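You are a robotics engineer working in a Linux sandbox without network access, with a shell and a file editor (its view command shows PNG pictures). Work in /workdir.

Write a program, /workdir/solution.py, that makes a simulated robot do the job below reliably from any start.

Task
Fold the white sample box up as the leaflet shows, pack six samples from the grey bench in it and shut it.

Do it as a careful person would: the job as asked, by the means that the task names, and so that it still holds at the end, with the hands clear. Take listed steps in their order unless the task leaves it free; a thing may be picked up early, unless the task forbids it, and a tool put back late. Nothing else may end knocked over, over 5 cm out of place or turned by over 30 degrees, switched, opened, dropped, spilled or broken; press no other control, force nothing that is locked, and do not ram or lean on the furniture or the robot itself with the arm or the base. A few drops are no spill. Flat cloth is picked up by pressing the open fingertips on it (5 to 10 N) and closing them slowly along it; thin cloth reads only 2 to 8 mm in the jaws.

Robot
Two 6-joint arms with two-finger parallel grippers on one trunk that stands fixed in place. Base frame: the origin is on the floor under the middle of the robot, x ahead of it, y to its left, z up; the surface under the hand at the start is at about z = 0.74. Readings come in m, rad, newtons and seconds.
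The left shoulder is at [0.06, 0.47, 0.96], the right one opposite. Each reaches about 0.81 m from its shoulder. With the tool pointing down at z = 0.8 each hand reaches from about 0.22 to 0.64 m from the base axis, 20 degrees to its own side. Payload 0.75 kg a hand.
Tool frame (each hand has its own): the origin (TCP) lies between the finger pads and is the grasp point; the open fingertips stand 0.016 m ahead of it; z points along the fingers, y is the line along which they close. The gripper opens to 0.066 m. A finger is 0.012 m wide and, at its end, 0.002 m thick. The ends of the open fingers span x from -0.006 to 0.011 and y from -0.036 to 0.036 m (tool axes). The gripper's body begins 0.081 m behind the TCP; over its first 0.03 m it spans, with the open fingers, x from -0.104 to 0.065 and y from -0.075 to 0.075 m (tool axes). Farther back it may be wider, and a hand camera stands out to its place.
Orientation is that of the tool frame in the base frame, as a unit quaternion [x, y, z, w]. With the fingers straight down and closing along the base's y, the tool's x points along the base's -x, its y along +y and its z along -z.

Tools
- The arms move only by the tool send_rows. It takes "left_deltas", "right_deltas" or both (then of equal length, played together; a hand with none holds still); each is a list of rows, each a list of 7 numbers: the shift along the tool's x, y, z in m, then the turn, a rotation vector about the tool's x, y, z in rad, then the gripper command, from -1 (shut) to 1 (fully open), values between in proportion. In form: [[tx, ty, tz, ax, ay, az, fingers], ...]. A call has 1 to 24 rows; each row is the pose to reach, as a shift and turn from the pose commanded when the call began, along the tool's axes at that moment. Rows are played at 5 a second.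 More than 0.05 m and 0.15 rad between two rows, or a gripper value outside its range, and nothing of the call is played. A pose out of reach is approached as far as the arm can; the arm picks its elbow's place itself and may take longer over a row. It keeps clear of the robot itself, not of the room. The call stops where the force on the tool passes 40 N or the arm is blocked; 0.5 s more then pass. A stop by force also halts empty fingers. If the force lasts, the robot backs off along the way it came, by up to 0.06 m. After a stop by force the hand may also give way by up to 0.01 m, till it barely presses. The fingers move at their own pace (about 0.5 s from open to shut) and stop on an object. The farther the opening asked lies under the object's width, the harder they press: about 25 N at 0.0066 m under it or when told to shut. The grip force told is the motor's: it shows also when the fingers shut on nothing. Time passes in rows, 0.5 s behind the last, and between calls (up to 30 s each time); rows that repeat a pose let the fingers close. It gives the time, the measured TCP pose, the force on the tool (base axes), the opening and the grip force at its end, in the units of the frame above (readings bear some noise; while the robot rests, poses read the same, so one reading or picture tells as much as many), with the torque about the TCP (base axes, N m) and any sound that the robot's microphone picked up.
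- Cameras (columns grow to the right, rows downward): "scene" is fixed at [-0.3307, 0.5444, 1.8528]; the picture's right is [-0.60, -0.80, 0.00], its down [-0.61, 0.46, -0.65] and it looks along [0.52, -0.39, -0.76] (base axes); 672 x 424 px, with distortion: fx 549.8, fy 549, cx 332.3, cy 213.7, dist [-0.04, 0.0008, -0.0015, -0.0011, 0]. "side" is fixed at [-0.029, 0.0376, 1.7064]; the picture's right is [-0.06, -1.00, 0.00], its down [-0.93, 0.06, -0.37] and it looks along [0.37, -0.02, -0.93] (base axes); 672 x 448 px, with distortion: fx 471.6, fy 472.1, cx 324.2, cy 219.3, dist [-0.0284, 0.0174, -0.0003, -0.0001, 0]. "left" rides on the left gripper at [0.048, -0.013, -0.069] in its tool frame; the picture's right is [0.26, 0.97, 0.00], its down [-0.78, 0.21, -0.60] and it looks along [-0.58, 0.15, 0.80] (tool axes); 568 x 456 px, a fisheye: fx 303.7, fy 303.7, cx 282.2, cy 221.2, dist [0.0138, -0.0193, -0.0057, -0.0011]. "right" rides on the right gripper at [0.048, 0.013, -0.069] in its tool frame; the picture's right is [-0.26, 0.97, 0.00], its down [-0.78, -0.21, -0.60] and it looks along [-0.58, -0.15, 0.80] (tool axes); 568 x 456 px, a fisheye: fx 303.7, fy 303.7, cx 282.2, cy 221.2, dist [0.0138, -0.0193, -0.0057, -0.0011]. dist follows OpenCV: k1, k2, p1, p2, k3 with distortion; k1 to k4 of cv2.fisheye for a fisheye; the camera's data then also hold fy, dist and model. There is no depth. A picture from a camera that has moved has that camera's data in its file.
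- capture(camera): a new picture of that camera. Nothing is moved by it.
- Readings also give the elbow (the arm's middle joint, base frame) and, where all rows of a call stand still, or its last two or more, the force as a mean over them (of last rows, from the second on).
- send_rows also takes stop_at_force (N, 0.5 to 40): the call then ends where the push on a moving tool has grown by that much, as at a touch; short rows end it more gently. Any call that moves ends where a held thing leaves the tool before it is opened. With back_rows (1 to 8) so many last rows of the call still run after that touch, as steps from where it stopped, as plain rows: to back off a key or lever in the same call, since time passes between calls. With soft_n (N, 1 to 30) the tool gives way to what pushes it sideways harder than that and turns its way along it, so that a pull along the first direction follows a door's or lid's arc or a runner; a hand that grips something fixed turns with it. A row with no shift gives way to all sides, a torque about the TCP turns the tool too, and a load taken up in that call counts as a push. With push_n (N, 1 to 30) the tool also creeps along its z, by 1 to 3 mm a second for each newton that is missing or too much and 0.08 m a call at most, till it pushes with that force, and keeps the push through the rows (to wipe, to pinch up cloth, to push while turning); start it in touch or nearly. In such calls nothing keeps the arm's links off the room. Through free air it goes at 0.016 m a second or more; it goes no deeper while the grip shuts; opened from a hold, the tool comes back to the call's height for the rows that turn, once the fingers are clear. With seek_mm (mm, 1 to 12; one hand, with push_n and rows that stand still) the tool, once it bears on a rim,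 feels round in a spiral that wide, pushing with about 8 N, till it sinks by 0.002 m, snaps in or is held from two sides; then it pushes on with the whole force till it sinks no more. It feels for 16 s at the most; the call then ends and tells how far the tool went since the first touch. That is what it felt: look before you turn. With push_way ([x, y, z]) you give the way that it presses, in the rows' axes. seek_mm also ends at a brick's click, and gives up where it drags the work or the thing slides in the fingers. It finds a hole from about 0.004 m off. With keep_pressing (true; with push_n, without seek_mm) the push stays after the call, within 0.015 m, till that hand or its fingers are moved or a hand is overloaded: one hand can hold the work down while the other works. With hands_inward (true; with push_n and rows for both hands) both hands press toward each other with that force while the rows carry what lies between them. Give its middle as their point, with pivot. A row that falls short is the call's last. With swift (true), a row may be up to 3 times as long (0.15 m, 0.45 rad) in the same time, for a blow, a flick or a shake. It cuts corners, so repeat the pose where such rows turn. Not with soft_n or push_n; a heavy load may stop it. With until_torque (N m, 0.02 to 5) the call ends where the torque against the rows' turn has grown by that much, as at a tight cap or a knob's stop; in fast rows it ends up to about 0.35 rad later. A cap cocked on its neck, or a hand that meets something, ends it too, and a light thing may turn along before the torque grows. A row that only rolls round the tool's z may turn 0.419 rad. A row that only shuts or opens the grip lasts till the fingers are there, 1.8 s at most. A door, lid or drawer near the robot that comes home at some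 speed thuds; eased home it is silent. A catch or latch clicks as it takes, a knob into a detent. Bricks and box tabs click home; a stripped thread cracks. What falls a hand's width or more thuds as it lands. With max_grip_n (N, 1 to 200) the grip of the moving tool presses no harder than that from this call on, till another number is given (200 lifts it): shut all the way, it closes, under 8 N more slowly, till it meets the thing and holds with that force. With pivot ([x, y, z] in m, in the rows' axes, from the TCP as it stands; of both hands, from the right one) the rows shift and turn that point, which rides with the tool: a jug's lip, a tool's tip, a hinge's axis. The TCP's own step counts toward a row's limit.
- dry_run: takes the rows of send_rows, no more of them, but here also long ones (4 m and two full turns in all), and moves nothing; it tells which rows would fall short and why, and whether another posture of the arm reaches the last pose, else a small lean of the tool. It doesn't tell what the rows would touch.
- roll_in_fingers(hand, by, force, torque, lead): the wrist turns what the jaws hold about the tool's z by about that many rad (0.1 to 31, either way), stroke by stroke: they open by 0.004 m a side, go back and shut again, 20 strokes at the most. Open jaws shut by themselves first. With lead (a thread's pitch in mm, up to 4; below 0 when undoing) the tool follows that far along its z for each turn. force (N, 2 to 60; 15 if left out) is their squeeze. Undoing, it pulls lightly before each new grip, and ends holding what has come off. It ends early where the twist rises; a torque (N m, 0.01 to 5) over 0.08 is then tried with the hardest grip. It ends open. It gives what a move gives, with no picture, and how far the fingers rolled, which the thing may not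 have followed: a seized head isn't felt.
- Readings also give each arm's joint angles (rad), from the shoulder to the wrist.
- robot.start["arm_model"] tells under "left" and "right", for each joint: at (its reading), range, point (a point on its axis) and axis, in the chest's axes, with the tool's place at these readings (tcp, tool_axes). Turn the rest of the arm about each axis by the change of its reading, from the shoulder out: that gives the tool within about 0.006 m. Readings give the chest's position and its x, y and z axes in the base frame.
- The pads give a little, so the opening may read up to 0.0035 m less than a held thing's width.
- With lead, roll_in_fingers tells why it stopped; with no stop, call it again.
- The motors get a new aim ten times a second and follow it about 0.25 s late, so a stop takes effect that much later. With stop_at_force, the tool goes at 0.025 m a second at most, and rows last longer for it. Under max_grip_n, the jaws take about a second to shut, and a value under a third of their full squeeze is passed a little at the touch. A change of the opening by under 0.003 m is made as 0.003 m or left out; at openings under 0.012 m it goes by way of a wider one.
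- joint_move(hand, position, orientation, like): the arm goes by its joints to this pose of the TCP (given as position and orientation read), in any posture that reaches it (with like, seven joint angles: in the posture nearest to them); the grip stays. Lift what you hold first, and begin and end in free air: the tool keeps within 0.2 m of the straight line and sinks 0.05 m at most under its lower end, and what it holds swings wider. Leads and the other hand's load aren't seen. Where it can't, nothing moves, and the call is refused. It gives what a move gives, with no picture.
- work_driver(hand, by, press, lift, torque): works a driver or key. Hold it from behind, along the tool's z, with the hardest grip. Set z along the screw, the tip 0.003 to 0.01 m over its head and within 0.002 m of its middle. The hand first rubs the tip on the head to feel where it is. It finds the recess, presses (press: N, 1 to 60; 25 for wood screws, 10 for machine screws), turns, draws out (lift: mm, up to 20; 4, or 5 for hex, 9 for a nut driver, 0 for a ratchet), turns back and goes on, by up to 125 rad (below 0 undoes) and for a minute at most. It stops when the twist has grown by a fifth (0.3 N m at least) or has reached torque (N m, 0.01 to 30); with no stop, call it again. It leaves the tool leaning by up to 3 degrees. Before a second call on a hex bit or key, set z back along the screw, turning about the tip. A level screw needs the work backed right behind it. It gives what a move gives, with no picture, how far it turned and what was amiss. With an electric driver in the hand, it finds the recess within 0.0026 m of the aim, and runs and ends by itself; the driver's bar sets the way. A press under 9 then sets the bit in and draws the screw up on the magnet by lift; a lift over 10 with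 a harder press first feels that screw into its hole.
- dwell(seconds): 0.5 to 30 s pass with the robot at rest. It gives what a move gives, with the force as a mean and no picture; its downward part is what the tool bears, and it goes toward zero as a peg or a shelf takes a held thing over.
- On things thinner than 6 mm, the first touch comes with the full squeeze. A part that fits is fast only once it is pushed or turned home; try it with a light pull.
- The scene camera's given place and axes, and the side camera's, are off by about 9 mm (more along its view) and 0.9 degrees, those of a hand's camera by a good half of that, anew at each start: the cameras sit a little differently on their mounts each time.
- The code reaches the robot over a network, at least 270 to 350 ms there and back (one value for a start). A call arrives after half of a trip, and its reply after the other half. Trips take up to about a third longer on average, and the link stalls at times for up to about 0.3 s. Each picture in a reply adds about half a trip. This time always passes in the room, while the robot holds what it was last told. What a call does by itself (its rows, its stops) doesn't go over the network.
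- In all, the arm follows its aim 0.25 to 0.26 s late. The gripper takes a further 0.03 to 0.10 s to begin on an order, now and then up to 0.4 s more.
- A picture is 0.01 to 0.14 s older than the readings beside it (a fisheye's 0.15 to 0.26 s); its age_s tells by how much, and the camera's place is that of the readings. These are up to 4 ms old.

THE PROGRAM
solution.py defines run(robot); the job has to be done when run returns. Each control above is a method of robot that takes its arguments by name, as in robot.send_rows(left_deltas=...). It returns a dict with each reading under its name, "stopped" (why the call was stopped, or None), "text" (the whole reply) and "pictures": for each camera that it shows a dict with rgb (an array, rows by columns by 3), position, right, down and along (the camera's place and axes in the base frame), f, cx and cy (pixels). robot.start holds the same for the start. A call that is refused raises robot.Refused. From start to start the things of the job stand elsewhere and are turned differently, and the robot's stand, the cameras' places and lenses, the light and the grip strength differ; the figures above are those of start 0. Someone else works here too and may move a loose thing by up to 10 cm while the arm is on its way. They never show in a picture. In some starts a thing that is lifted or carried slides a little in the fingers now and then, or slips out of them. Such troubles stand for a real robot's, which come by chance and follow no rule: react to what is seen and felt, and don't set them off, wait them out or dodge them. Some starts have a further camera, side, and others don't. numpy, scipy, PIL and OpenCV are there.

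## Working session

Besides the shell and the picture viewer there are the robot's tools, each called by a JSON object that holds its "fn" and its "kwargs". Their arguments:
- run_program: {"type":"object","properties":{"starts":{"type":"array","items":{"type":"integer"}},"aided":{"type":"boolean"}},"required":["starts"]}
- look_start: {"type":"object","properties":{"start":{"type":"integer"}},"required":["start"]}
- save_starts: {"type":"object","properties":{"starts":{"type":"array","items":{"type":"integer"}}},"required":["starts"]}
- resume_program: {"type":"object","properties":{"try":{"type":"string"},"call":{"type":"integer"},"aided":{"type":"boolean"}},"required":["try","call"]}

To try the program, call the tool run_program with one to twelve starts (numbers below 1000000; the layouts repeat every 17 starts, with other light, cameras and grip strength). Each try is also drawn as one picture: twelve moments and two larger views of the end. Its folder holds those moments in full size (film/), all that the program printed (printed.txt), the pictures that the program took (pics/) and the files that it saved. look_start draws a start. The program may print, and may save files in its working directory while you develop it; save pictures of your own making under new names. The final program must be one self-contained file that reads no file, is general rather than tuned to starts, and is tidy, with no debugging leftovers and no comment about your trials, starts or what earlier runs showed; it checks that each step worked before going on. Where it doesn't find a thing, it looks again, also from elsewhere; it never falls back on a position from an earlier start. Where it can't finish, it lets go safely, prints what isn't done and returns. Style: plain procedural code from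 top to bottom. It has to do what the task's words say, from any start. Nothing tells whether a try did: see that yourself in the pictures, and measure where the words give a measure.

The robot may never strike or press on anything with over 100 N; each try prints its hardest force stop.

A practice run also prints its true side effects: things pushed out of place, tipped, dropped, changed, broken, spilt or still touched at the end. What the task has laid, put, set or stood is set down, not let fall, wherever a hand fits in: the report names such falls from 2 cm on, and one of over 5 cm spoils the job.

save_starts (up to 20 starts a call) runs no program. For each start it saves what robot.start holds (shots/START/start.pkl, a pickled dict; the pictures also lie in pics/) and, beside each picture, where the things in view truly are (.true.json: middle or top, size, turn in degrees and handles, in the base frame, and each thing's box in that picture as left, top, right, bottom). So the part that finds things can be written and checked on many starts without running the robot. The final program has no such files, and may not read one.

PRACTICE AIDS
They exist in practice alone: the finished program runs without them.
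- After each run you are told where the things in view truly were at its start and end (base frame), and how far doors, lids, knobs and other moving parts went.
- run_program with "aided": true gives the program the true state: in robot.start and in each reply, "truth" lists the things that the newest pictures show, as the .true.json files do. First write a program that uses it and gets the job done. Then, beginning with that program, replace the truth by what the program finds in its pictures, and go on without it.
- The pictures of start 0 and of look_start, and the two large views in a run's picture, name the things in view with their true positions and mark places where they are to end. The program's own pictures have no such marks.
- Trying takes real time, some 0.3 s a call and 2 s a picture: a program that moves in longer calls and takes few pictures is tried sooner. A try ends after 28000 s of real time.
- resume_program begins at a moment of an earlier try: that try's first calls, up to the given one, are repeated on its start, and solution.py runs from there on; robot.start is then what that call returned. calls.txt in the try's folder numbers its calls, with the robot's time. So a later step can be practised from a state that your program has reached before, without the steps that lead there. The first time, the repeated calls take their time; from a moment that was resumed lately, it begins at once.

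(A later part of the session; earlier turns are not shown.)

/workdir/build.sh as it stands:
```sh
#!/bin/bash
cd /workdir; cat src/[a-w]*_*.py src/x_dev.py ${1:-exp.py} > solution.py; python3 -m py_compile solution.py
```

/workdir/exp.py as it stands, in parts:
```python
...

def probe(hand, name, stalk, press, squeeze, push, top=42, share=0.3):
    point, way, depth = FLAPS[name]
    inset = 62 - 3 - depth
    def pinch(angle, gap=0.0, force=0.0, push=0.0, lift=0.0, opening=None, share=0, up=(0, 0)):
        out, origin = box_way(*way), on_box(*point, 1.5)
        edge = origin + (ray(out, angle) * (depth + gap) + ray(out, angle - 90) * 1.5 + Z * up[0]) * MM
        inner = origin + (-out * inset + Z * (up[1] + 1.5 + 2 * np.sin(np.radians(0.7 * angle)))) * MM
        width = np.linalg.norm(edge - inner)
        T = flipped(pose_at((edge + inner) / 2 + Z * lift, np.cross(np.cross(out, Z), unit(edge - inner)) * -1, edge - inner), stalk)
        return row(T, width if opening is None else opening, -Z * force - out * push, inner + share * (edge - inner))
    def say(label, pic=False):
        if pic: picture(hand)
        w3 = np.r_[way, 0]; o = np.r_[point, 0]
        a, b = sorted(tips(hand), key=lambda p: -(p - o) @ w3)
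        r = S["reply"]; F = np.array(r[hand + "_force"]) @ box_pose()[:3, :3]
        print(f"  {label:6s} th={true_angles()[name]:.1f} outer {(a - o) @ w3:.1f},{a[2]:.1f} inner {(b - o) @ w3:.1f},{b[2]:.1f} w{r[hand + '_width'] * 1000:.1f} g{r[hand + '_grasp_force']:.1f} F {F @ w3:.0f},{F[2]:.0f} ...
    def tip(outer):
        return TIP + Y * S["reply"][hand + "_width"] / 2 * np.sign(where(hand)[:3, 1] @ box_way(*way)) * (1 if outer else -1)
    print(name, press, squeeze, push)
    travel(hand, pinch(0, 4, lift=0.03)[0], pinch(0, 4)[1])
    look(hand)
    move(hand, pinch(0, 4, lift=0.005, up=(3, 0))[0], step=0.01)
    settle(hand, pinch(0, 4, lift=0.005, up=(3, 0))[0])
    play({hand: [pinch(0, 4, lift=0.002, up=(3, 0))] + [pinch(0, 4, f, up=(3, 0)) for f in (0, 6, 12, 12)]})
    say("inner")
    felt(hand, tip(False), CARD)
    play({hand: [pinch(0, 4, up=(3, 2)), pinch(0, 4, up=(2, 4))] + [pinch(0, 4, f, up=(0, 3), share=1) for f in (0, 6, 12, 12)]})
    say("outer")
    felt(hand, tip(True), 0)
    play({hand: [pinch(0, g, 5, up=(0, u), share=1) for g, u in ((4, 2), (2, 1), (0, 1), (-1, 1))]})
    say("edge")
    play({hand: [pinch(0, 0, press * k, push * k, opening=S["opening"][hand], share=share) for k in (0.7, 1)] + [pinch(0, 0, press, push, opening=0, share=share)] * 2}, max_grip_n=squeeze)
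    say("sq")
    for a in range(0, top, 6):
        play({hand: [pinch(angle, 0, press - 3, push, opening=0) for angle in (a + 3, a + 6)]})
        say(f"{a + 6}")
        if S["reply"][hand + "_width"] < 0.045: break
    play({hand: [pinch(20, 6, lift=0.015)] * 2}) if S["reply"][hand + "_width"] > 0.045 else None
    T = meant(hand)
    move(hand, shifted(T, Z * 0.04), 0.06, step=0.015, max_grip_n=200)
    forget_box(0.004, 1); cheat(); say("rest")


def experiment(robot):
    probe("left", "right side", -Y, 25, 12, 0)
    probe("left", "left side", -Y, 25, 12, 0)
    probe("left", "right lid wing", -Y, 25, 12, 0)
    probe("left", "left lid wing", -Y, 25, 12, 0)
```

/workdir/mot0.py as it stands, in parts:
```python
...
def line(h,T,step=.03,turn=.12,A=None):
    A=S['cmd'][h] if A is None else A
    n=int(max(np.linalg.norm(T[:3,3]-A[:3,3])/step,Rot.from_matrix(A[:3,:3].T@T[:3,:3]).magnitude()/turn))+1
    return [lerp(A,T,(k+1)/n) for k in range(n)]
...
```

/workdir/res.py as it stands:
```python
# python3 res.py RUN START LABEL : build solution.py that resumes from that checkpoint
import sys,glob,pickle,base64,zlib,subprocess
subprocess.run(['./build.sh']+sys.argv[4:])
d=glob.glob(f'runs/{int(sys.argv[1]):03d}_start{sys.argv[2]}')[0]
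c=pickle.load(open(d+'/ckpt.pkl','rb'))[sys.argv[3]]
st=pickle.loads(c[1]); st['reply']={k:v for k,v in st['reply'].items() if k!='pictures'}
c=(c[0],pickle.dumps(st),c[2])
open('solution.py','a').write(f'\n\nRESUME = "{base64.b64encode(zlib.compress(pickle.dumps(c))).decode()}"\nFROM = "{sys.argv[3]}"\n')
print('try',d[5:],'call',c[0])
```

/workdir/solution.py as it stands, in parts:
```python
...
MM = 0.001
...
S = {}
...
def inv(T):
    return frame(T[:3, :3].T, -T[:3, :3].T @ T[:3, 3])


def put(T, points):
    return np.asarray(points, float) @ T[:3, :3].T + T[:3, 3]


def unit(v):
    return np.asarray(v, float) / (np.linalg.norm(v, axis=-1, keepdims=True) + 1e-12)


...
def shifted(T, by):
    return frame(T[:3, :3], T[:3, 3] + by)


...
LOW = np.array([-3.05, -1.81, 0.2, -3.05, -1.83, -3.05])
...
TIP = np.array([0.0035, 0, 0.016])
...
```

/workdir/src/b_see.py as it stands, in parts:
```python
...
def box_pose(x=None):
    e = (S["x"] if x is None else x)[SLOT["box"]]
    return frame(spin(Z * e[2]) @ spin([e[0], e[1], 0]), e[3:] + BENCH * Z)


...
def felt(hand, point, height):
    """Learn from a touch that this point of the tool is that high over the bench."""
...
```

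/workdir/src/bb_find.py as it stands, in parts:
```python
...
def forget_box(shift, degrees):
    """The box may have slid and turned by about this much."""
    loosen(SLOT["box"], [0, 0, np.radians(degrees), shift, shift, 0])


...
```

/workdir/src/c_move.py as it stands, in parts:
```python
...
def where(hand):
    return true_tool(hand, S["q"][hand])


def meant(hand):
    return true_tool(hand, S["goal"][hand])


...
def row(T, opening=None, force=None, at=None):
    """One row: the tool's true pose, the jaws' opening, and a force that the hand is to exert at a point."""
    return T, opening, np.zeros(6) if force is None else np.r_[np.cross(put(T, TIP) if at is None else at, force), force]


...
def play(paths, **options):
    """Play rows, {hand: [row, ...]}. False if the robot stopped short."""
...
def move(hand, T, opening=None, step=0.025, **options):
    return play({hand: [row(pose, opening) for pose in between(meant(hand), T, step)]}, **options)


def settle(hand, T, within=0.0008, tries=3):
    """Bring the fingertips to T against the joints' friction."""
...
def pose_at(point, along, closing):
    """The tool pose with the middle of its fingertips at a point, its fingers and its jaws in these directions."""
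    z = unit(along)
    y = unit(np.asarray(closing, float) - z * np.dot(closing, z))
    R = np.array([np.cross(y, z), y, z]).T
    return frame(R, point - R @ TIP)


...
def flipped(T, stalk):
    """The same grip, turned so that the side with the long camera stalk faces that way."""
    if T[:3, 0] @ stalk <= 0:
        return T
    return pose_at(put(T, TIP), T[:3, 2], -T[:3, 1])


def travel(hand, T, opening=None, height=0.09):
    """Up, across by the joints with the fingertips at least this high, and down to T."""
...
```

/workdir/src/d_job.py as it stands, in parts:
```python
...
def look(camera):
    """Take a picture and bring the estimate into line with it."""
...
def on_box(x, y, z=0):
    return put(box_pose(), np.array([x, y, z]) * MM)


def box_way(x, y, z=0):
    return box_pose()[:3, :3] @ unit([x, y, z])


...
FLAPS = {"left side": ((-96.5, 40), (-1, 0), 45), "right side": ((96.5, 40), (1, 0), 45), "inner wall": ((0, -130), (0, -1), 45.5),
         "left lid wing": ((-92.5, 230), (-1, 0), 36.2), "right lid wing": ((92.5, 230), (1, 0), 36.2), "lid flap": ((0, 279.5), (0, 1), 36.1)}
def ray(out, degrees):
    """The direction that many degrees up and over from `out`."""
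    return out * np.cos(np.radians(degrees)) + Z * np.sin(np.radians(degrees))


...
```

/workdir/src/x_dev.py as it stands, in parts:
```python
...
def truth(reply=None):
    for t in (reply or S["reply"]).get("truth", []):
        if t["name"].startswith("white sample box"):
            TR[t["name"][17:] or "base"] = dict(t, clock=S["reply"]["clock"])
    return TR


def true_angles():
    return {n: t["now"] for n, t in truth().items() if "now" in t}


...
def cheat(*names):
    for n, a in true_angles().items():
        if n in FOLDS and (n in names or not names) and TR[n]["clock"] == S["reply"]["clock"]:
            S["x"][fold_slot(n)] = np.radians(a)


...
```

{"fn": "resume_program", "kwargs": {"try": "017_start7", "call": 74, "aided": true}}

```text
start 7: the program ran to its end; ended at 321 s after 61 calls; force stops 0; side effects: none; picture: runs/020_start7/film.png
truly, at the start (base frame, m): white sample box middle [0.389, 0.145, 0.741], turned 8.0 degrees; sample middle [0.488, -0.149, 0.749], turned -88.0 degrees; white sample box inside top [0.389, 0.146, 0.743], turned 8.0 degrees; sample middle [0.519, -0.224, 0.749], turned -82.0 degrees; sample middle [0.422, -0.239, 0.749], turned -78.0 degrees; sample middle [0.321, -0.248, 0.749], turned -67.0 degrees; sample middle [0.405, -0.112, 0.749], turned -96.0 degrees; sample middle [0.318, -0.102, 0.749], turned -119.0 degrees; white sample box front wall middle [0.403, 0.041, 0.741], turned to -0.0 degrees (shut 90.0, open 0.0); white sample box left front ear middle [0.285, 0.023, 0.741], turned to -0.0 degrees (shut 90.0, open 0.0); white sample box wall top middle [0.406, 0.016, 0.741], turned to -0.0 degrees (shut 90.0, open 0.0); white sample box inner wall middle [0.41,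 -0.01, 0.741], turned to 0.0 degrees (shut 90.0, open 0.0); white sample box left side middle [0.271, 0.129, 0.741], turned to 0.0 degrees (shut 90.0, open 0.0); white sample box right front ear middle [0.521, 0.054, 0.741], turned to -0.0 degrees (shut 90.0, open 0.0); white sample box back wall middle [0.375, 0.248, 0.741], turned to -0.0 degrees (shut 90.0, open 0.0); white sample box right side middle [0.507, 0.16, 0.741], turned to 0.0 degrees (shut 90.0, open 0.0)
truly, at the end (base frame, m): white sample box middle [0.404, 0.108, 0.742], turned 4.0 degrees; sample middle [0.591, -0.37, 0.749], turned -179.0 degrees; white sample box inside top [0.404, 0.11, 0.743], turned 4.0 degrees; sample middle [0.511, -0.37, 0.749], turned 179.0 degrees; sample middle [0.43, -0.371, 0.749], turned -177.0 degrees; sample middle [0.349, -0.372, 0.749], turned -178.0 degrees; sample middle [0.59, -0.294, 0.749], turned 179.0 degrees; sample middle [0.509, -0.294, 0.749], turned -179.0 degrees; white sample box left lid wing middle [0.281, 0.307, 0.742], turned to 0.2 degrees (shut 90.0, open 0.0); white sample box lid middle [0.39, 0.311, 0.741], turned to 0.0 degrees (shut 90.0, open 0.0); white sample box lid flap middle [0.384, 0.406, 0.742], turned to 0.1 degrees (shut 90.0, open 0.0); white sample box left back ear middle [0.279, 0.204, 0.747], turned to 0.0 degrees (shut 90.0, open 0.0); white sample box back wall middle [0.397, 0.212, 0.742], turned to -0.1 degrees (shut 90.0, open 0.0); white sample box right lid wing middle [0.499, 0.322, 0.742], turned to 0.1 degrees (shut 90.0, open 0.0); white sample box left side middle [0.286, 0.1, 0.747], turned to 14.1 degrees (shut 90.0, open 0.0); white sample box right back ear middle [0.515, 0.22, 0.744], turned to 0.0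 degrees (shut 90.0, open 0.0)
truly, parts that move: white sample box front wall turns from 90 (shut) to 0 (open) degrees: -0 at the start, -0 to 0.1 on the way, 0.1 at the end; white sample box left front ear turns from 90 (shut) to 0 (open) degrees: -0 at the start, -0 to -0 on the way, 0 at the end; white sample box wall top turns from 90 (shut) to 0 (open) degrees: -0 at the start, -0 to -0 on the way, 0 at the end; white sample box inner wall turns from 90 (shut) to 0 (open) degrees: 0 at the start, 0 to 0 on the way, 0 at the end; white sample box left side turns from 90 (shut) to 0 (open) degrees: 0 at the start, 0 to 36.8 on the way, 14.1 at the end; white sample box right front ear turns from 90 (shut) to 0 (open) degrees: -0 at the start, -0 to -0 on the way, 0 at the end; white sample box back wall turns from 90 (shut) to 0 (open) degrees: -0 at the start, -0.1 to -0 on the way, -0.1 at the end; white sample box right side turns from 90 (shut) to 0 (open) degrees: 0 at the start, 0 to 22.4 on the way, 6.7 at the end
30     th=6.7 outer 22.4,15.1 inner -12.0,3.5 w36.3 g0.1 F 2,16 [0.407, 0.104]
  rest   th=6.7 outer 41.0,60.6 inner -15.2,40.7 w59.6 g0.1 F -1,-5 [0.402, 0.106]
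left side 25 12 0
  inner  th=0.0 outer 48.7,2.0 inner -14.1,1.8 w62.8 g0.5 F -1,13 [0.401, 0.106]
  outer  th=0.0 outer 47.2,0.3 inner -14.8,6.5 w62.3 g0.1 F -3,17 [0.401, 0.107]
  edge   th=0.0 outer 48.1,0.2 inner -10.6,4.0 w58.9 g0.9 F 5,10 [0.401, 0.107]
  sq     th=0.2 outer 43.9,0.1 inner -10.1,2.9 w54.1 g9.5 F 2,25 [0.401, 0.107]
  6      th=5.5 outer 43.8,4.4 inner -10.0,3.1 w53.8 g9.6 F 3,25 [0.401, 0.107]
  12     th=10.7 outer 43.3,8.3 inner -10.0,3.0 w53.6 g9.9 F 4,23 [0.401, 0.107]
  18     th=16.3 outer 42.3,12.6 inner -9.9,3.0 w53.1 g9.6 F 5,23 [0.401, 0.107]
  24     th=21.9 outer 41.1,16.8 inner -10.0,3.0 w52.9 g10.2 F 6,24 [0.401, 0.107]
  30     th=27.2 outer 39.1,20.7 inner -10.1,3.2 w52.2 g9.5 F 7,24 [0.401, 0.107]
  36     th=32.1 outer 37.2,23.8 inner -10.1,3.0 w51.7 g10.0 F 7,24 [0.401, 0.107]
  42     th=36.8 outer 35.3,26.8 inner -9.1,3.0 w50.4 g8.4 F 10,25 [0.401, 0.107]
  rest   th=14.1 outer 47.1,70.9 inner -11.6,57.4 w60.3 g0.0 F -0,-5 [0.407, 0.107]
right lid wing 25 12 0
  inner  th=0.0 outer 39.3,2.5 inner -24.0,2.5 w63.3 g0.2 F 3,15 [0.407, 0.107]
  outer  th=0.0 outer 38.2,0.0 inner -24.8,6.2 w63.3 g0.0 F -5,16 [0.407, 0.107]
  edge   th=0.0 outer 36.0,-0.2 inner -22.8,3.8 w58.9 g0.5 F 11,-0 [0.406, 0.107]
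  sq     th=0.1 outer 35.9,-0.0 inner -21.5,2.8 w57.5 g9.6 F -0,31 [0.406, 0.107]
  6      th=6.4 outer 35.2,4.2 inner -21.7,3.1 w57.0 g10.1 F 5,15 [0.406, 0.107]
  12     th=11.7 outer 34.7,7.3 inner -21.9,2.9 w56.8 g9.3 F 8,13 [0.406, 0.107]
  18     th=0.0 outer 20.2,8.2 inner -20.7,3.2 w41.2 g0.5 F 1,14 [0.407, 0.108]
  rest   th=0.1 outer 35.4,50.7 inner -24.1,42.9 w60.0 g0.0 F -1,-4 [0.405, 0.108]
left lid wing 25 12 0
  inner  th=0.1 outer 41.1,2.7 inner -22.6,2.6 w63.7 g1.3 F 1,17 [0.405, 0.108]
  outer  th=0.1 outer 40.0,0.2 inner -22.7,6.3 w63.0 g0.0 F -1,17 [0.405, 0.108]
  edge   th=0.1 outer 39.5,-0.2 inner -18.1,3.3 w57.7 g2.1 F 10,11 [0.405, 0.108]
  sq     th=0.3 outer 35.4,0.3 inner -17.9,2.7 w53.4 g9.5 F 2,28 [0.404, 0.108]
  6      th=5.9 outer 35.4,4.1 inner -17.7,2.9 w53.1 g8.7 F 3,20 [0.404, 0.108]
  12     th=10.8 outer 35.1,7.1 inner -17.6,2.9 w52.9 g9.7 F 5,22 [0.404, 0.108]
  18     th=0.1 outer 25.3,8.5 inner -15.2,3.0 w40.9 g0.7 F -0,16 [0.403, 0.108]
  rest   th=0.2 outer 36.7,50.3 inner -22.5,42.3 w59.8 g0.1 F 1,-5 [0.404, 0.108]
```

```bash
cd /workdir
python3 - <<'E'
e=open('exp.py').read()
e=e.replace("def probe(hand, name, stalk, press, squeeze, push, top=42, share=0.3):","def probe(hand, name, stalk, press, squeeze, push, mode, share=0.3):")
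a=e.index('    play({hand: [pinch(0, 4, lift=0.002, up=(3, 0))]'); b=e.index('    play({hand: [pinch(0, g, 5')
e=e[:a]+'''    play({hand: [pinch(0, 4, lift=0.002, up=(0, 2))] + [pinch(0, 4, f, up=(0, 2), share=1) for f in (0, 5)]})
'''+e[b:]
e=e.replace('    say("edge")\n','').replace('up=(3, 0))[0]','up=(0, 2))[0]')
a=e.index('    for a in range(0, top, 6):'); b=e.index('    play({hand: [pinch(20, 6, lift=0.015)]')
e=e[:a]+'''    w0 = S["reply"][hand + "_width"]
    play({hand: [pinch(angle, 0, press, push, opening=0) for angle in (2.5, 5, 7.5, 10)]})
    say("10")
    for g in mode:
        play({hand: [pinch(10, 0, press, push, opening=0)] * 2}, max_grip_n=g)
        if S["reply"][hand + "_width"] < w0 - 0.004 or true_angles()[name] < 3:
            say(f"LOST{g}")
            break
        r = S["reply"]
        print(f"    g{g}: th {true_angles()[name]:.1f} w{r[hand + '_width'] * 1000:.1f} g{r[hand + '_grasp_force']:.1f}")
'''+'''    T = meant(hand)
    move(hand, shifted(T, Z * 0.02), step=0.015)
    move(hand, shifted(T, Z * 0.04), 0.06, step=0.015, max_grip_n=200)
    forget_box(0.004, 1); cheat()


def experiment(robot):
    down = (8, 7, 6, 5, 4, 3, 2)
    probe("left", "right side", -Y, 20, 10, 0, down)
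    probe("left", "right side", -Y, 20, 10, 5, down)
    probe("left", "right side", -Y, 20, 10, 0, (13, 15, 17, 19, 21, 24))
    probe("left", "left side", -Y, 20, 10, 0, down)
    probe("left", "right lid wing", -Y, 20, 10, 0, down)
'''
open('exp.py','w').write(e)
E
python3 res.py 17 7 shifted
```

```text
try 017_start7 call 74
```

{"fn": "resume_program", "kwargs": {"try": "017_start7", "call": 74, "aided": true}}

```text
start 7: the program ran to its end; ended at 357 s after 91 calls; force stops 0; side effects: none; picture: runs/021_start7/film.png
truly, at the start (base frame, m): white sample box middle [0.389, 0.145, 0.741], turned 8.0 degrees; sample middle [0.488, -0.149, 0.749], turned -88.0 degrees; white sample box inside top [0.389, 0.146, 0.743], turned 8.0 degrees; sample middle [0.519, -0.224, 0.749], turned -82.0 degrees; sample middle [0.422, -0.239, 0.749], turned -78.0 degrees; sample middle [0.321, -0.248, 0.749], turned -67.0 degrees; sample middle [0.405, -0.112, 0.749], turned -96.0 degrees; sample middle [0.318, -0.102, 0.749], turned -119.0 degrees; white sample box front wall middle [0.403, 0.041, 0.741], turned to -0.0 degrees (shut 90.0, open 0.0); white sample box left front ear middle [0.285, 0.023, 0.741], turned to -0.0 degrees (shut 90.0, open 0.0); white sample box wall top middle [0.406, 0.016, 0.741], turned to -0.0 degrees (shut 90.0, open 0.0); white sample box inner wall middle [0.41, -0.01, 0.741], turned to 0.0 degrees (shut 90.0, open 0.0); white sample box left side middle [0.271, 0.129, 0.741], turned to 0.0 degrees (shut 90.0, open 0.0); white sample box right front ear middle [0.521, 0.054, 0.741], turned to -0.0 degrees (shut 90.0, open 0.0); white sample box back wall middle [0.375, 0.248, 0.741], turned to -0.0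 degrees (shut 90.0, open 0.0); white sample box right side middle [0.507, 0.16, 0.741], turned to 0.0 degrees (shut 90.0, open 0.0)
truly, at the end (base frame, m): white sample box middle [0.401, 0.104, 0.742], turned 3.0 degrees; sample middle [0.591, -0.37, 0.749], turned -179.0 degrees; white sample box inside top [0.401, 0.106, 0.743], turned 3.0 degrees; sample middle [0.511, -0.37, 0.749], turned 179.0 degrees; sample middle [0.43, -0.371, 0.749], turned -177.0 degrees; sample middle [0.349, -0.372, 0.749], turned -178.0 degrees; sample middle [0.59, -0.294, 0.749], turned 179.0 degrees; sample middle [0.509, -0.294, 0.749], turned -179.0 degrees; white sample box right lid wing middle [0.498, 0.317, 0.742], turned to 0.5 degrees (shut 90.0, open 0.0); white sample box lid middle [0.389, 0.307, 0.741], turned to 0.0 degrees (shut 90.0, open 0.0); white sample box lid flap middle [0.383, 0.402, 0.742], turned to 0.1 degrees (shut 90.0, open 0.0); white sample box right back ear middle [0.514, 0.215, 0.742], turned to 0.0 degrees (shut 90.0, open 0.0); white sample box back wall middle [0.395, 0.208, 0.742], turned to -0.0 degrees (shut 90.0, open 0.0); white sample box left lid wing middle [0.28, 0.304, 0.742], turned to 0.0 degrees (shut 90.0, open 0.0); white sample box right side middle [0.52, 0.112, 0.742], turned to 0.5 degrees (shut 90.0, open 0.0); white sample box left back ear middle [0.276, 0.201, 0.742], turned to 0.0 degrees (shut 90.0, open 0.0)
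truly, parts that move: white sample box front wall turns from 90 (shut) to 0 (open) degrees: -0 at the start, -0 to -0 on the way, 0 at the end; white sample box left front ear turns from 90 (shut) to 0 (open) degrees: -0 at the start, -0 to -0 on the way, 0 at the end; white sample box wall top turns from 90 (shut) to 0 (open) degrees: -0 at the start, -0 to -0 on the way, 0 at the end; white sample box inner wall turns from 90 (shut) to 0 (open) degrees: 0 at the start, 0 to 0 on the way, 0 at the end; white sample box left side turns from 90 (shut) to 0 (open) degrees: 0 at the start, 0 to 9.3 on the way, 0.1 at the end; white sample box right front ear turns from 90 (shut) to 0 (open) degrees: -0 at the start, -0 to -0 on the way, 0 at the end; white sample box back wall turns from 90 (shut) to 0 (open) degrees: -0 at the start, -0 to -0 on the way, -0 at the end; white sample box right side turns from 90 (shut) to 0 (open) degrees: 0 at the start, 0 to 10 on the way, 0.5 at the end
right side 20 10 0
   look left err 2,-5,-0.2 
  sq     th=0.2 outer 45.1,0.3 inner -11.7,2.6 w56.8 g9.1 F 7,23 [0.409, 0.103]
  10     th=9.5 outer 44.4,7.5 inner -11.8,2.7 w56.4 g8.1 F 12,11 [0.409, 0.103]
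    g8: th 9.6 w56.4 g8.0
    g7: th 9.6 w56.4 g7.8
    g6: th 9.6 w56.4 g7.2
    g5: th 9.6 w56.4 g7.1
    g4: th 9.6 w56.6 g3.7
    g3: th 9.6 w56.6 g4.2
    g2: th 9.6 w56.6 g4.1
right side 20 10 5
   look left err 2,-5,-1.1 
  sq     th=0.4 outer 44.7,-0.1 inner -12.0,2.6 w56.8 g9.1 F 11,22 [0.407, 0.104]
  10     th=8.8 outer 41.4,6.6 inner -14.3,2.7 w55.9 g8.0 F 13,13 [0.404, 0.104]
    g8: th 8.8 w55.9 g8.5
    g7: th 8.8 w55.9 g8.3
    g6: th 8.8 w55.9 g8.0
    g5: th 8.5 w55.9 g7.3
    g4: th 8.6 w55.9 g3.6
    g3: th 8.6 w55.9 g3.9
    g2: th 8.6 w55.9 g3.5
right side 20 10 0
   look left err 1,-4,-0.8 
  sq     th=0.7 outer 45.4,0.2 inner -11.2,2.7 w56.6 g8.5 F 8,22 [0.401, 0.104]
  10     th=10.0 outer 44.5,7.3 inner -11.4,2.8 w56.1 g9.7 F 10,11 [0.401, 0.104]
    g13: th 10.0 w56.1 g13.1
    g15: th 10.0 w56.1 g12.7
  LOST17 th=0.5 outer 30.0,5.5 inner -4.6,2.8 w34.7 g0.5 F 4,14 [0.398, 0.104]
left side 20 10 0
  sq     th=0.4 outer 43.7,-0.5 inner -10.3,2.0 w54.1 g9.1 F 0,23 [0.402, 0.104]
  10     th=9.0 outer 43.6,6.0 inner -9.8,1.9 w53.6 g8.7 F 5,22 [0.402, 0.104]
    g8: th 9.3 w53.6 g8.4
    g7: th 9.3 w53.6 g8.1
    g6: th 9.3 w53.6 g8.4
    g5: th 9.3 w53.6 g6.9
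    g4: th 9.3 w53.8 g3.4
    g3: th 9.3 w53.8 g3.8
    g2: th 9.3 w53.8 g3.6
right lid wing 20 10 0
   look left err 3,-4,-0.6 
  sq     th=0.1 outer 36.5,-0.6 inner -20.1,1.9 w56.6 g7.8 F 3,23 [0.402, 0.104]
  10     th=9.3 outer 35.6,5.2 inner -20.4,2.1 w56.1 g9.0 F 10,10 [0.402, 0.104]
    g8: th 9.3 w56.1 g8.4
    g7: th 9.4 w56.1 g9.0
    g6: th 9.4 w56.1 g6.9
    g5: th 9.4 w56.1 g6.6
    g4: th 9.4 w56.1 g3.9
    g3: th 9.4 w56.1 g3.3
    g2: th 9.4 w56.1 g3.7
```

```bash
cd /workdir; cat runs/021_start7/printed.txt | head -40
```

```text
right side 20 10 0
   look left err 2,-5,-0.2 
  sq     th=0.2 outer 45.1,0.3 inner -11.7,2.6 w56.8 g9.1 F 7,23 [0.409, 0.103]
  10     th=9.5 outer 44.4,7.5 inner -11.8,2.7 w56.4 g8.1 F 12,11 [0.409, 0.103]
    g8: th 9.6 w56.4 g8.0
    g7: th 9.6 w56.4 g7.8
    g6: th 9.6 w56.4 g7.2
    g5: th 9.6 w56.4 g7.1
    g4: th 9.6 w56.6 g3.7
    g3: th 9.6 w56.6 g4.2
    g2: th 9.6 w56.6 g4.1
right side 20 10 5
   look left err 2,-5,-1.1 
  sq     th=0.4 outer 44.7,-0.1 inner -12.0,2.6 w56.8 g9.1 F 11,22 [0.407, 0.104]
  10     th=8.8 outer 41.4,6.6 inner -14.3,2.7 w55.9 g8.0 F 13,13 [0.404, 0.104]
    g8: th 8.8 w55.9 g8.5
    g7: th 8.8 w55.9 g8.3
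    g6: th 8.8 w55.9 g8.0
    g5: th 8.5 w55.9 g7.3
    g4: th 8.6 w55.9 g3.6
    g3: th 8.6 w55.9 g3.9
    g2: th 8.6 w55.9 g3.5
right side 20 10 0
   look left err 1,-4,-0.8 
  sq     th=0.7 outer 45.4,0.2 inner -11.2,2.7 w56.6 g8.5 F 8,22 [0.401, 0.104]
  10     th=10.0 outer 44.5,7.3 inner -11.4,2.8 w56.1 g9.7 F 10,11 [0.401, 0.104]
    g13: th 10.0 w56.1 g13.1
    g15: th 10.0 w56.1 g12.7
  LOST17 th=0.5 outer 30.0,5.5 inner -4.6,2.8 w34.7 g0.5 F 4,14 [0.398, 0.104]
left side 20 10 0
  sq     th=0.4 outer 43.7,-0.5 inner -10.3,2.0 w54.1 g9.1 F 0,23 [0.402, 0.104]
  10     th=9.0 outer 43.6,6.0 inner -9.8,1.9 w53.6 g8.7 F 5,22 [0.402, 0.104]
    g8: th 9.3 w53.6 g8.4
    g7: th 9.3 w53.6 g8.1
    g6: th 9.3 w53.6 g8.4
    g5: th 9.3 w53.6 g6.9
    g4: th 9.3 w53.8 g3.4
    g3: th 9.3 w53.8 g3.8
    g2: th 9.3 w53.8 g3.6
right lid wing 20 10 0
```

```bash
cd /workdir
python3 - <<'E'
e=open('exp.py').read()
a=e.index('    for g in mode:'); b=e.index('    T = meant(hand)\n    move(hand, shifted(T, Z * 0.02)')
e=e[:a]+'''    for g in mode:
        play({hand: [pinch(g, 0, press, push, opening=0)]})
        say(f"{g}")
        if S["reply"][hand + "_width"] < w0 - 0.005 or true_angles()[name] < 3:
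            break
'''+e[b:e.index('def experiment')]+'''def experiment(robot):
    steps = (11, 12, 13, 14, 15, 16, 18, 20, 23, 26, 30, 35, 40)
    probe("left", "right side", -Y, 22, 7, 0, steps)
    probe("left", "right lid wing", -Y, 22, 7, 0, steps)
    probe("left", "left lid wing", -Y, 22, 7, 0, steps)
'''
open('exp.py','w').write(e)
E
python3 res.py 17 7 shifted
```

```text
try 017_start7 call 74
```

{"fn": "resume_program", "kwargs": {"try": "017_start7", "call": 74, "aided": true}}

```text
start 7: the program ran to its end; ended at 280 s after 44 calls; force stops 0; side effects: none; picture: runs/022_start7/film.png
truly, at the start (base frame, m): white sample box middle [0.389, 0.145, 0.741], turned 8.0 degrees; sample middle [0.488, -0.149, 0.749], turned -88.0 degrees; white sample box inside top [0.389, 0.146, 0.743], turned 8.0 degrees; sample middle [0.519, -0.224, 0.749], turned -82.0 degrees; sample middle [0.422, -0.239, 0.749], turned -78.0 degrees; sample middle [0.321, -0.248, 0.749], turned -67.0 degrees; sample middle [0.405, -0.112, 0.749], turned -96.0 degrees; sample middle [0.318, -0.102, 0.749], turned -119.0 degrees; white sample box front wall middle [0.403, 0.041, 0.741], turned to -0.0 degrees (shut 90.0, open 0.0); white sample box left front ear middle [0.285, 0.023, 0.741], turned to -0.0 degrees (shut 90.0, open 0.0); white sample box wall top middle [0.406, 0.016, 0.741], turned to -0.0 degrees (shut 90.0, open 0.0); white sample box inner wall middle [0.41, -0.01, 0.741], turned to 0.0 degrees (shut 90.0, open 0.0); white sample box left side middle [0.271, 0.129, 0.741], turned to 0.0 degrees (shut 90.0, open 0.0); white sample box right front ear middle [0.521, 0.054, 0.741], turned to -0.0 degrees (shut 90.0, open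 0.0); white sample box back wall middle [0.375, 0.248, 0.741], turned to -0.0 degrees (shut 90.0, open 0.0); white sample box right side middle [0.507, 0.16, 0.741], turned to 0.0 degrees (shut 90.0, open 0.0)
truly, at the end (base frame, m): white sample box middle [0.408, 0.104, 0.742], turned 3.0 degrees; sample middle [0.591, -0.37, 0.749], turned -179.0 degrees; white sample box inside top [0.408, 0.106, 0.743], turned 3.0 degrees; sample middle [0.511, -0.37, 0.749], turned 179.0 degrees; sample middle [0.43, -0.371, 0.749], turned -177.0 degrees; sample middle [0.349, -0.372, 0.749], turned -178.0 degrees; sample middle [0.59, -0.294, 0.749], turned 179.0 degrees; sample middle [0.509, -0.294, 0.749], turned -179.0 degrees; white sample box left lid wing middle [0.287, 0.304, 0.742], turned to 0.2 degrees (shut 90.0, open 0.0); white sample box lid middle [0.396, 0.307, 0.741], turned to 0.0 degrees (shut 90.0, open 0.0); white sample box lid flap middle [0.391, 0.402, 0.742], turned to 0.1 degrees (shut 90.0, open 0.0); white sample box left back ear middle [0.283, 0.201, 0.742], turned to 0.0 degrees (shut 90.0, open 0.0); white sample box back wall middle [0.402, 0.209, 0.742], turned to -0.0 degrees (shut 90.0, open 0.0); white sample box right lid wing middle [0.505, 0.317, 0.742], turned to 0.3 degrees (shut 90.0, open 0.0); white sample box left side middle [0.289, 0.098, 0.742], turned to 0.0 degrees (shut 90.0, open 0.0); white sample box right back ear middle [0.52, 0.215, 0.742], turned to 0.0 degrees (shut 90.0, open 0.0)
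truly, parts that move: white sample box front wall turns from 90 (shut) to 0 (open) degrees: -0 at the start, -0 to -0 on the way, 0 at the end; white sample box left front ear turns from 90 (shut) to 0 (open) degrees: -0 at the start, -0 to -0 on the way, -0 at the end; white sample box wall top turns from 90 (shut) to 0 (open) degrees: -0 at the start, -0 to -0 on the way, 0 at the end; white sample box inner wall turns from 90 (shut) to 0 (open) degrees: 0 at the start, 0 to 0 on the way, 0 at the end; white sample box left side turns from 90 (shut) to 0 (open) degrees: 0 at the start, 0 to 0 on the way, 0 at the end; white sample box right front ear turns from 90 (shut) to 0 (open) degrees: -0 at the start, -0 to -0 on the way, 0 at the end; white sample box back wall turns from 90 (shut) to 0 (open) degrees: -0 at the start, -0 to -0 on the way, -0 at the end; white sample box right side turns from 90 (shut) to 0 (open) degrees: 0 at the start, 0 to 13.2 on the way, 0 at the end
right side 22 7 0
   look left err 2,-5,-0.2 
  sq     th=0.3 outer 45.5,0.3 inner -10.2,2.7 w55.7 g7.3 F 9,26 [0.409, 0.103]
  10     th=9.7 outer 44.7,7.6 inner -10.3,2.7 w55.2 g5.7 F 12,12 [0.409, 0.103]
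  11     th=10.2 outer 44.6,8.1 inner -10.3,2.7 w55.2 g6.0 F 12,13 [0.409, 0.103]
  12     th=11.1 outer 44.5,8.8 inner -10.4,2.8 w55.2 g5.6 F 12,13 [0.409, 0.103]
  13     th=11.8 outer 44.4,9.4 inner -10.4,2.8 w55.2 g5.2 F 12,13 [0.409, 0.103]
  14     th=12.3 outer 44.3,9.9 inner -10.4,2.9 w55.2 g5.5 F 11,13 [0.409, 0.103]
  15     th=13.2 outer 44.1,11.1 inner -10.5,3.0 w55.2 g5.0 F 11,13 [0.409, 0.103]
  16     th=0.0 outer 28.5,8.5 inner -8.6,3.0 w37.5 g1.4 F 1,17 [0.41, 0.103]
right lid wing 22 7 0
   look left err 2,-5,-1.1 
  sq     th=0.1 outer 36.1,-1.3 inner -21.4,1.3 w57.5 g6.2 F 5,24 [0.412, 0.103]
  10     th=9.1 outer 35.8,4.8 inner -21.4,1.6 w57.3 g5.5 F 10,10 [0.412, 0.103]
  11     th=9.4 outer 35.6,5.3 inner -21.3,1.6 w57.0 g4.9 F 10,12 [0.412, 0.103]
  12     th=0.5 outer 33.9,5.8 inner -21.7,1.6 w55.7 g0.1 F 7,13 [0.412, 0.103]
left lid wing 22 7 0
   look left err 2,-3,-0.7 
  sq     th=0.0 outer 36.4,-1.3 inner -17.7,1.4 w54.1 g9.5 F -2,18 [0.412, 0.103]
  10     th=8.7 outer 36.1,4.2 inner -17.4,1.2 w53.6 g8.1 F 4,17 [0.412, 0.103]
  11     th=9.0 outer 36.1,4.8 inner -17.4,1.3 w53.6 g7.3 F 2,17 [0.412, 0.103]
  12     th=9.3 outer 35.9,5.2 inner -17.6,1.3 w53.6 g8.2 F 2,16 [0.412, 0.103]
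  13     th=0.2 outer 28.5,5.3 inner -15.1,1.5 w43.7 g2.4 F -2,13 [0.41, 0.103]
```

```bash
cd /workdir
cat > exp.py <<'E'


def tips(hand):
    T = inv(box_pose()) @ where(hand); w = S["reply"][hand + "_width"]
    return [put(T, TIP + Y * s * w / 2) * 1000 for s in (-1, 1)]


def probe(hand, name, stalk, press, squeeze, push, lean=0, top=30, step=2.5):
    point, way, depth = FLAPS[name]
    inset = 62 - 3 - depth
    def pinch(angle, gap=0.0, force=0.0, push=0.0, lift=0.0, opening=None, share=0, up=0):
        out, origin = box_way(*way), on_box(*point, 1.5)
        edge = origin + (ray(out, angle) * (depth + gap) + ray(out, angle - 90) * 1.5) * MM
        inner = origin + (-out * inset + Z * (up + 1.5 + 2 * np.sin(np.radians(0.7 * angle)))) * MM
        width = np.linalg.norm(edge - inner)
        along = np.cross(np.cross(out, Z), unit(edge - inner)) * -1
        along = along * np.cos(np.radians(lean)) - box_way(0, 1) * np.sin(np.radians(lean))
        T = flipped(pose_at((edge + inner) / 2 + Z * (lift + 0.005 * abs(np.sin(np.radians(lean)))), along, edge - inner), stalk)
        return row(T, width if opening is None else opening, -Z * force - out * push, inner + share * (edge - inner))
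    travel(hand, pinch(0, 4, lift=0.03)[0], pinch(0, 4)[1], height=0.03)
    look(hand)
    move(hand, pinch(0, 4, lift=0.005, up=2)[0], step=0.01)
    settle(hand, pinch(0, 4, lift=0.005, up=2)[0])
    play({hand: [pinch(0, 4, lift=0.002, up=2)] + [pinch(0, 4, f, up=2, share=1) for f in (0, 5)] + [pinch(0, g, 5, up=u, share=1) for g, u in ((4, 2), (2, 1), (0, 1), (-1, 1))]})
    play({hand: [pinch(0, 0, press * k, push * k, opening=S["opening"][hand], share=0.3) for k in (0.7, 1)] + [pinch(0, 0, press, push, opening=0, share=0.3)] * 2}, max_grip_n=squeeze)
    w0, c0 = S["reply"][hand + "_width"], truth()["base"]["centre"][:2]
    play({hand: [pinch(angle, 0, press, push, opening=0) for angle in np.arange(step, top + 0.1, step)]})
    r = S["reply"]
    th, w, g = true_angles()[name], r[hand + "_width"], r[hand + "_grasp_force"]
    c1 = truth()["base"]["centre"][:2]
    T = meant(hand)
    move(hand, shifted(T, Z * 0.025), step=0.015)
    move(hand, shifted(T, Z * 0.04), 0.06, step=0.015, max_grip_n=200)
    print(f"{name} press {press} g {squeeze} push {push} lean {lean} step {step}: th {th:.0f} rest {true_angles()[name]:.1f} w {w0 * 1000:.1f} {w * 1000:.1f} g {g:.0f}", c0[0], c1[0])
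    forget_box(0.004, 1); cheat()
    return true_angles()[name] > 1.5


def experiment(robot):
    for name in ("right lid wing", "left lid wing", "right side", "left side"):
        for k in ((27, 13, 2), (27, 15, 4), (27, 13, 3, 30), (27, 13, 3, 0, 30, 7.5), (27, 16, 3, 30), (27, 18, 5), (27, 11, 7)):
            if probe("left", name, -Y, *k):
                break
E
python3 res.py 17 7 shifted
```

```text
try 017_start7 call 74
```

{"fn": "resume_program", "kwargs": {"try": "017_start7", "call": 74, "aided": true}}

```text
start 7: the program ran to its end; ended at 381 s after 84 calls; force stops 0; side effects: none; picture: runs/023_start7/film.png
truly, at the start (base frame, m): white sample box middle [0.389, 0.145, 0.741], turned 8.0 degrees; sample middle [0.488, -0.149, 0.749], turned -88.0 degrees; white sample box inside top [0.389, 0.146, 0.743], turned 8.0 degrees; sample middle [0.519, -0.224, 0.749], turned -82.0 degrees; sample middle [0.422, -0.239, 0.749], turned -78.0 degrees; sample middle [0.321, -0.248, 0.749], turned -67.0 degrees; sample middle [0.405, -0.112, 0.749], turned -96.0 degrees; sample middle [0.318, -0.102, 0.749], turned -119.0 degrees; white sample box front wall middle [0.403, 0.041, 0.741], turned to -0.0 degrees (shut 90.0, open 0.0); white sample box left front ear middle [0.285, 0.023, 0.741], turned to -0.0 degrees (shut 90.0, open 0.0); white sample box wall top middle [0.406, 0.016, 0.741], turned to -0.0 degrees (shut 90.0, open 0.0); white sample box inner wall middle [0.41, -0.01, 0.741], turned to 0.0 degrees (shut 90.0, open 0.0); white sample box left side middle [0.271, 0.129, 0.741], turned to 0.0 degrees (shut 90.0, open 0.0); white sample box right front ear middle [0.521, 0.054, 0.741], turned to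 -0.0 degrees (shut 90.0, open 0.0); white sample box back wall middle [0.375, 0.248, 0.741], turned to -0.0 degrees (shut 90.0, open 0.0); white sample box right side middle [0.507, 0.16, 0.741], turned to 0.0 degrees (shut 90.0, open 0.0)
truly, at the end (base frame, m): white sample box middle [0.407, 0.109, 0.742], turned 4.0 degrees; sample middle [0.591, -0.37, 0.749], turned -179.0 degrees; white sample box inside top [0.406, 0.111, 0.743], turned 4.0 degrees; sample middle [0.511, -0.37, 0.749], turned 179.0 degrees; sample middle [0.43, -0.371, 0.749], turned -177.0 degrees; sample middle [0.349, -0.372, 0.749], turned -178.0 degrees; sample middle [0.59, -0.294, 0.749], turned 179.0 degrees; sample middle [0.509, -0.294, 0.749], turned -179.0 degrees; white sample box left side middle [0.288, 0.101, 0.744], turned to 7.2 degrees (shut 90.0, open 0.0); white sample box left back ear middle [0.281, 0.204, 0.744], turned to 0.1 degrees (shut 90.0, open 0.0); white sample box back wall middle [0.399, 0.213, 0.742], turned to -0.0 degrees (shut 90.0, open 0.0); white sample box left front ear middle [0.295, -0.006, 0.744], turned to 0.0 degrees (shut 90.0, open 0.0); white sample box left lid wing middle [0.284, 0.307, 0.744], turned to 7.8 degrees (shut 90.0, open 0.0); white sample box front wall middle [0.414, 0.005, 0.742], turned to 0.1 degrees (shut 90.0, open 0.0); white sample box wall top middle [0.415, -0.021, 0.742], turned to 0.0 degrees (shut 90.0, open 0.0); white sample box lid middle [0.393, 0.312, 0.741], turned to 0.0 degrees (shut 90.0, open 0.0)
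truly, parts that move: white sample box front wall turns from 90 (shut) to 0 (open) degrees: -0 at the start, -0 to 0.1 on the way, 0.1 at the end; white sample box left front ear turns from 90 (shut) to 0 (open) degrees: -0 at the start, -0 to -0 on the way, 0 at the end; white sample box wall top turns from 90 (shut) to 0 (open) degrees: -0 at the start, -0 to -0 on the way, 0 at the end; white sample box inner wall turns from 90 (shut) to 0 (open) degrees: 0 at the start, 0 to 0 on the way, 0 at the end; white sample box left side turns from 90 (shut) to 0 (open) degrees: 0 at the start, 0 to 26.1 on the way, 7.2 at the end; white sample box right front ear turns from 90 (shut) to 0 (open) degrees: -0 at the start, -0 to -0 on the way, 0 at the end; white sample box back wall turns from 90 (shut) to 0 (open) degrees: -0 at the start, -0.1 to -0 on the way, -0 at the end; white sample box right side turns from 90 (shut) to 0 (open) degrees: 0 at the start, 0 to 21.4 on the way, 7.7 at the end
   look left err 2,-5,-0.2 
right lid wing press 27 g 13 push 2 lean 0 step 2.5: th 1 rest 1.4 w 56.8 18.2 g 1 0.408 0.409
   look left err 2,-6,-0.7 
right lid wing press 27 g 15 push 4 lean 0 step 2.5: th 5 rest 4.7 w 55.4 36.3 g 0 0.412 0.403
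   look left err 2,-3,-0.6 
left lid wing press 27 g 13 push 2 lean 0 step 2.5: th 0 rest 0.1 w 55.4 26.7 g 1 0.404 0.4
   look left err 3,-3,-0.1 
left lid wing press 27 g 15 push 4 lean 0 step 2.5: th 26 rest 7.8 w 55.2 53.4 g 14 0.397 0.397
   look left err 1,-5,-1.0 
right side press 27 g 13 push 2 lean 0 step 2.5: th 0 rest 0.0 w 55.9 26.0 g 0 0.4 0.399
   look left err 2,-5,-0.6 
right side press 27 g 15 push 4 lean 0 step 2.5: th 0 rest 0.0 w 55.9 6.2 g 0 0.404 0.401
   look left err 1,-5,-0.3 
right side press 27 g 13 push 3 lean 30 step 2.5: th 21 rest 7.7 w 56.6 49.7 g 1 0.405 0.402
   look left err 1,-4,-0.7 
left side press 27 g 13 push 2 lean 0 step 2.5: th 26 rest 7.2 w 54.5 52.9 g 10 0.403 0.403
```

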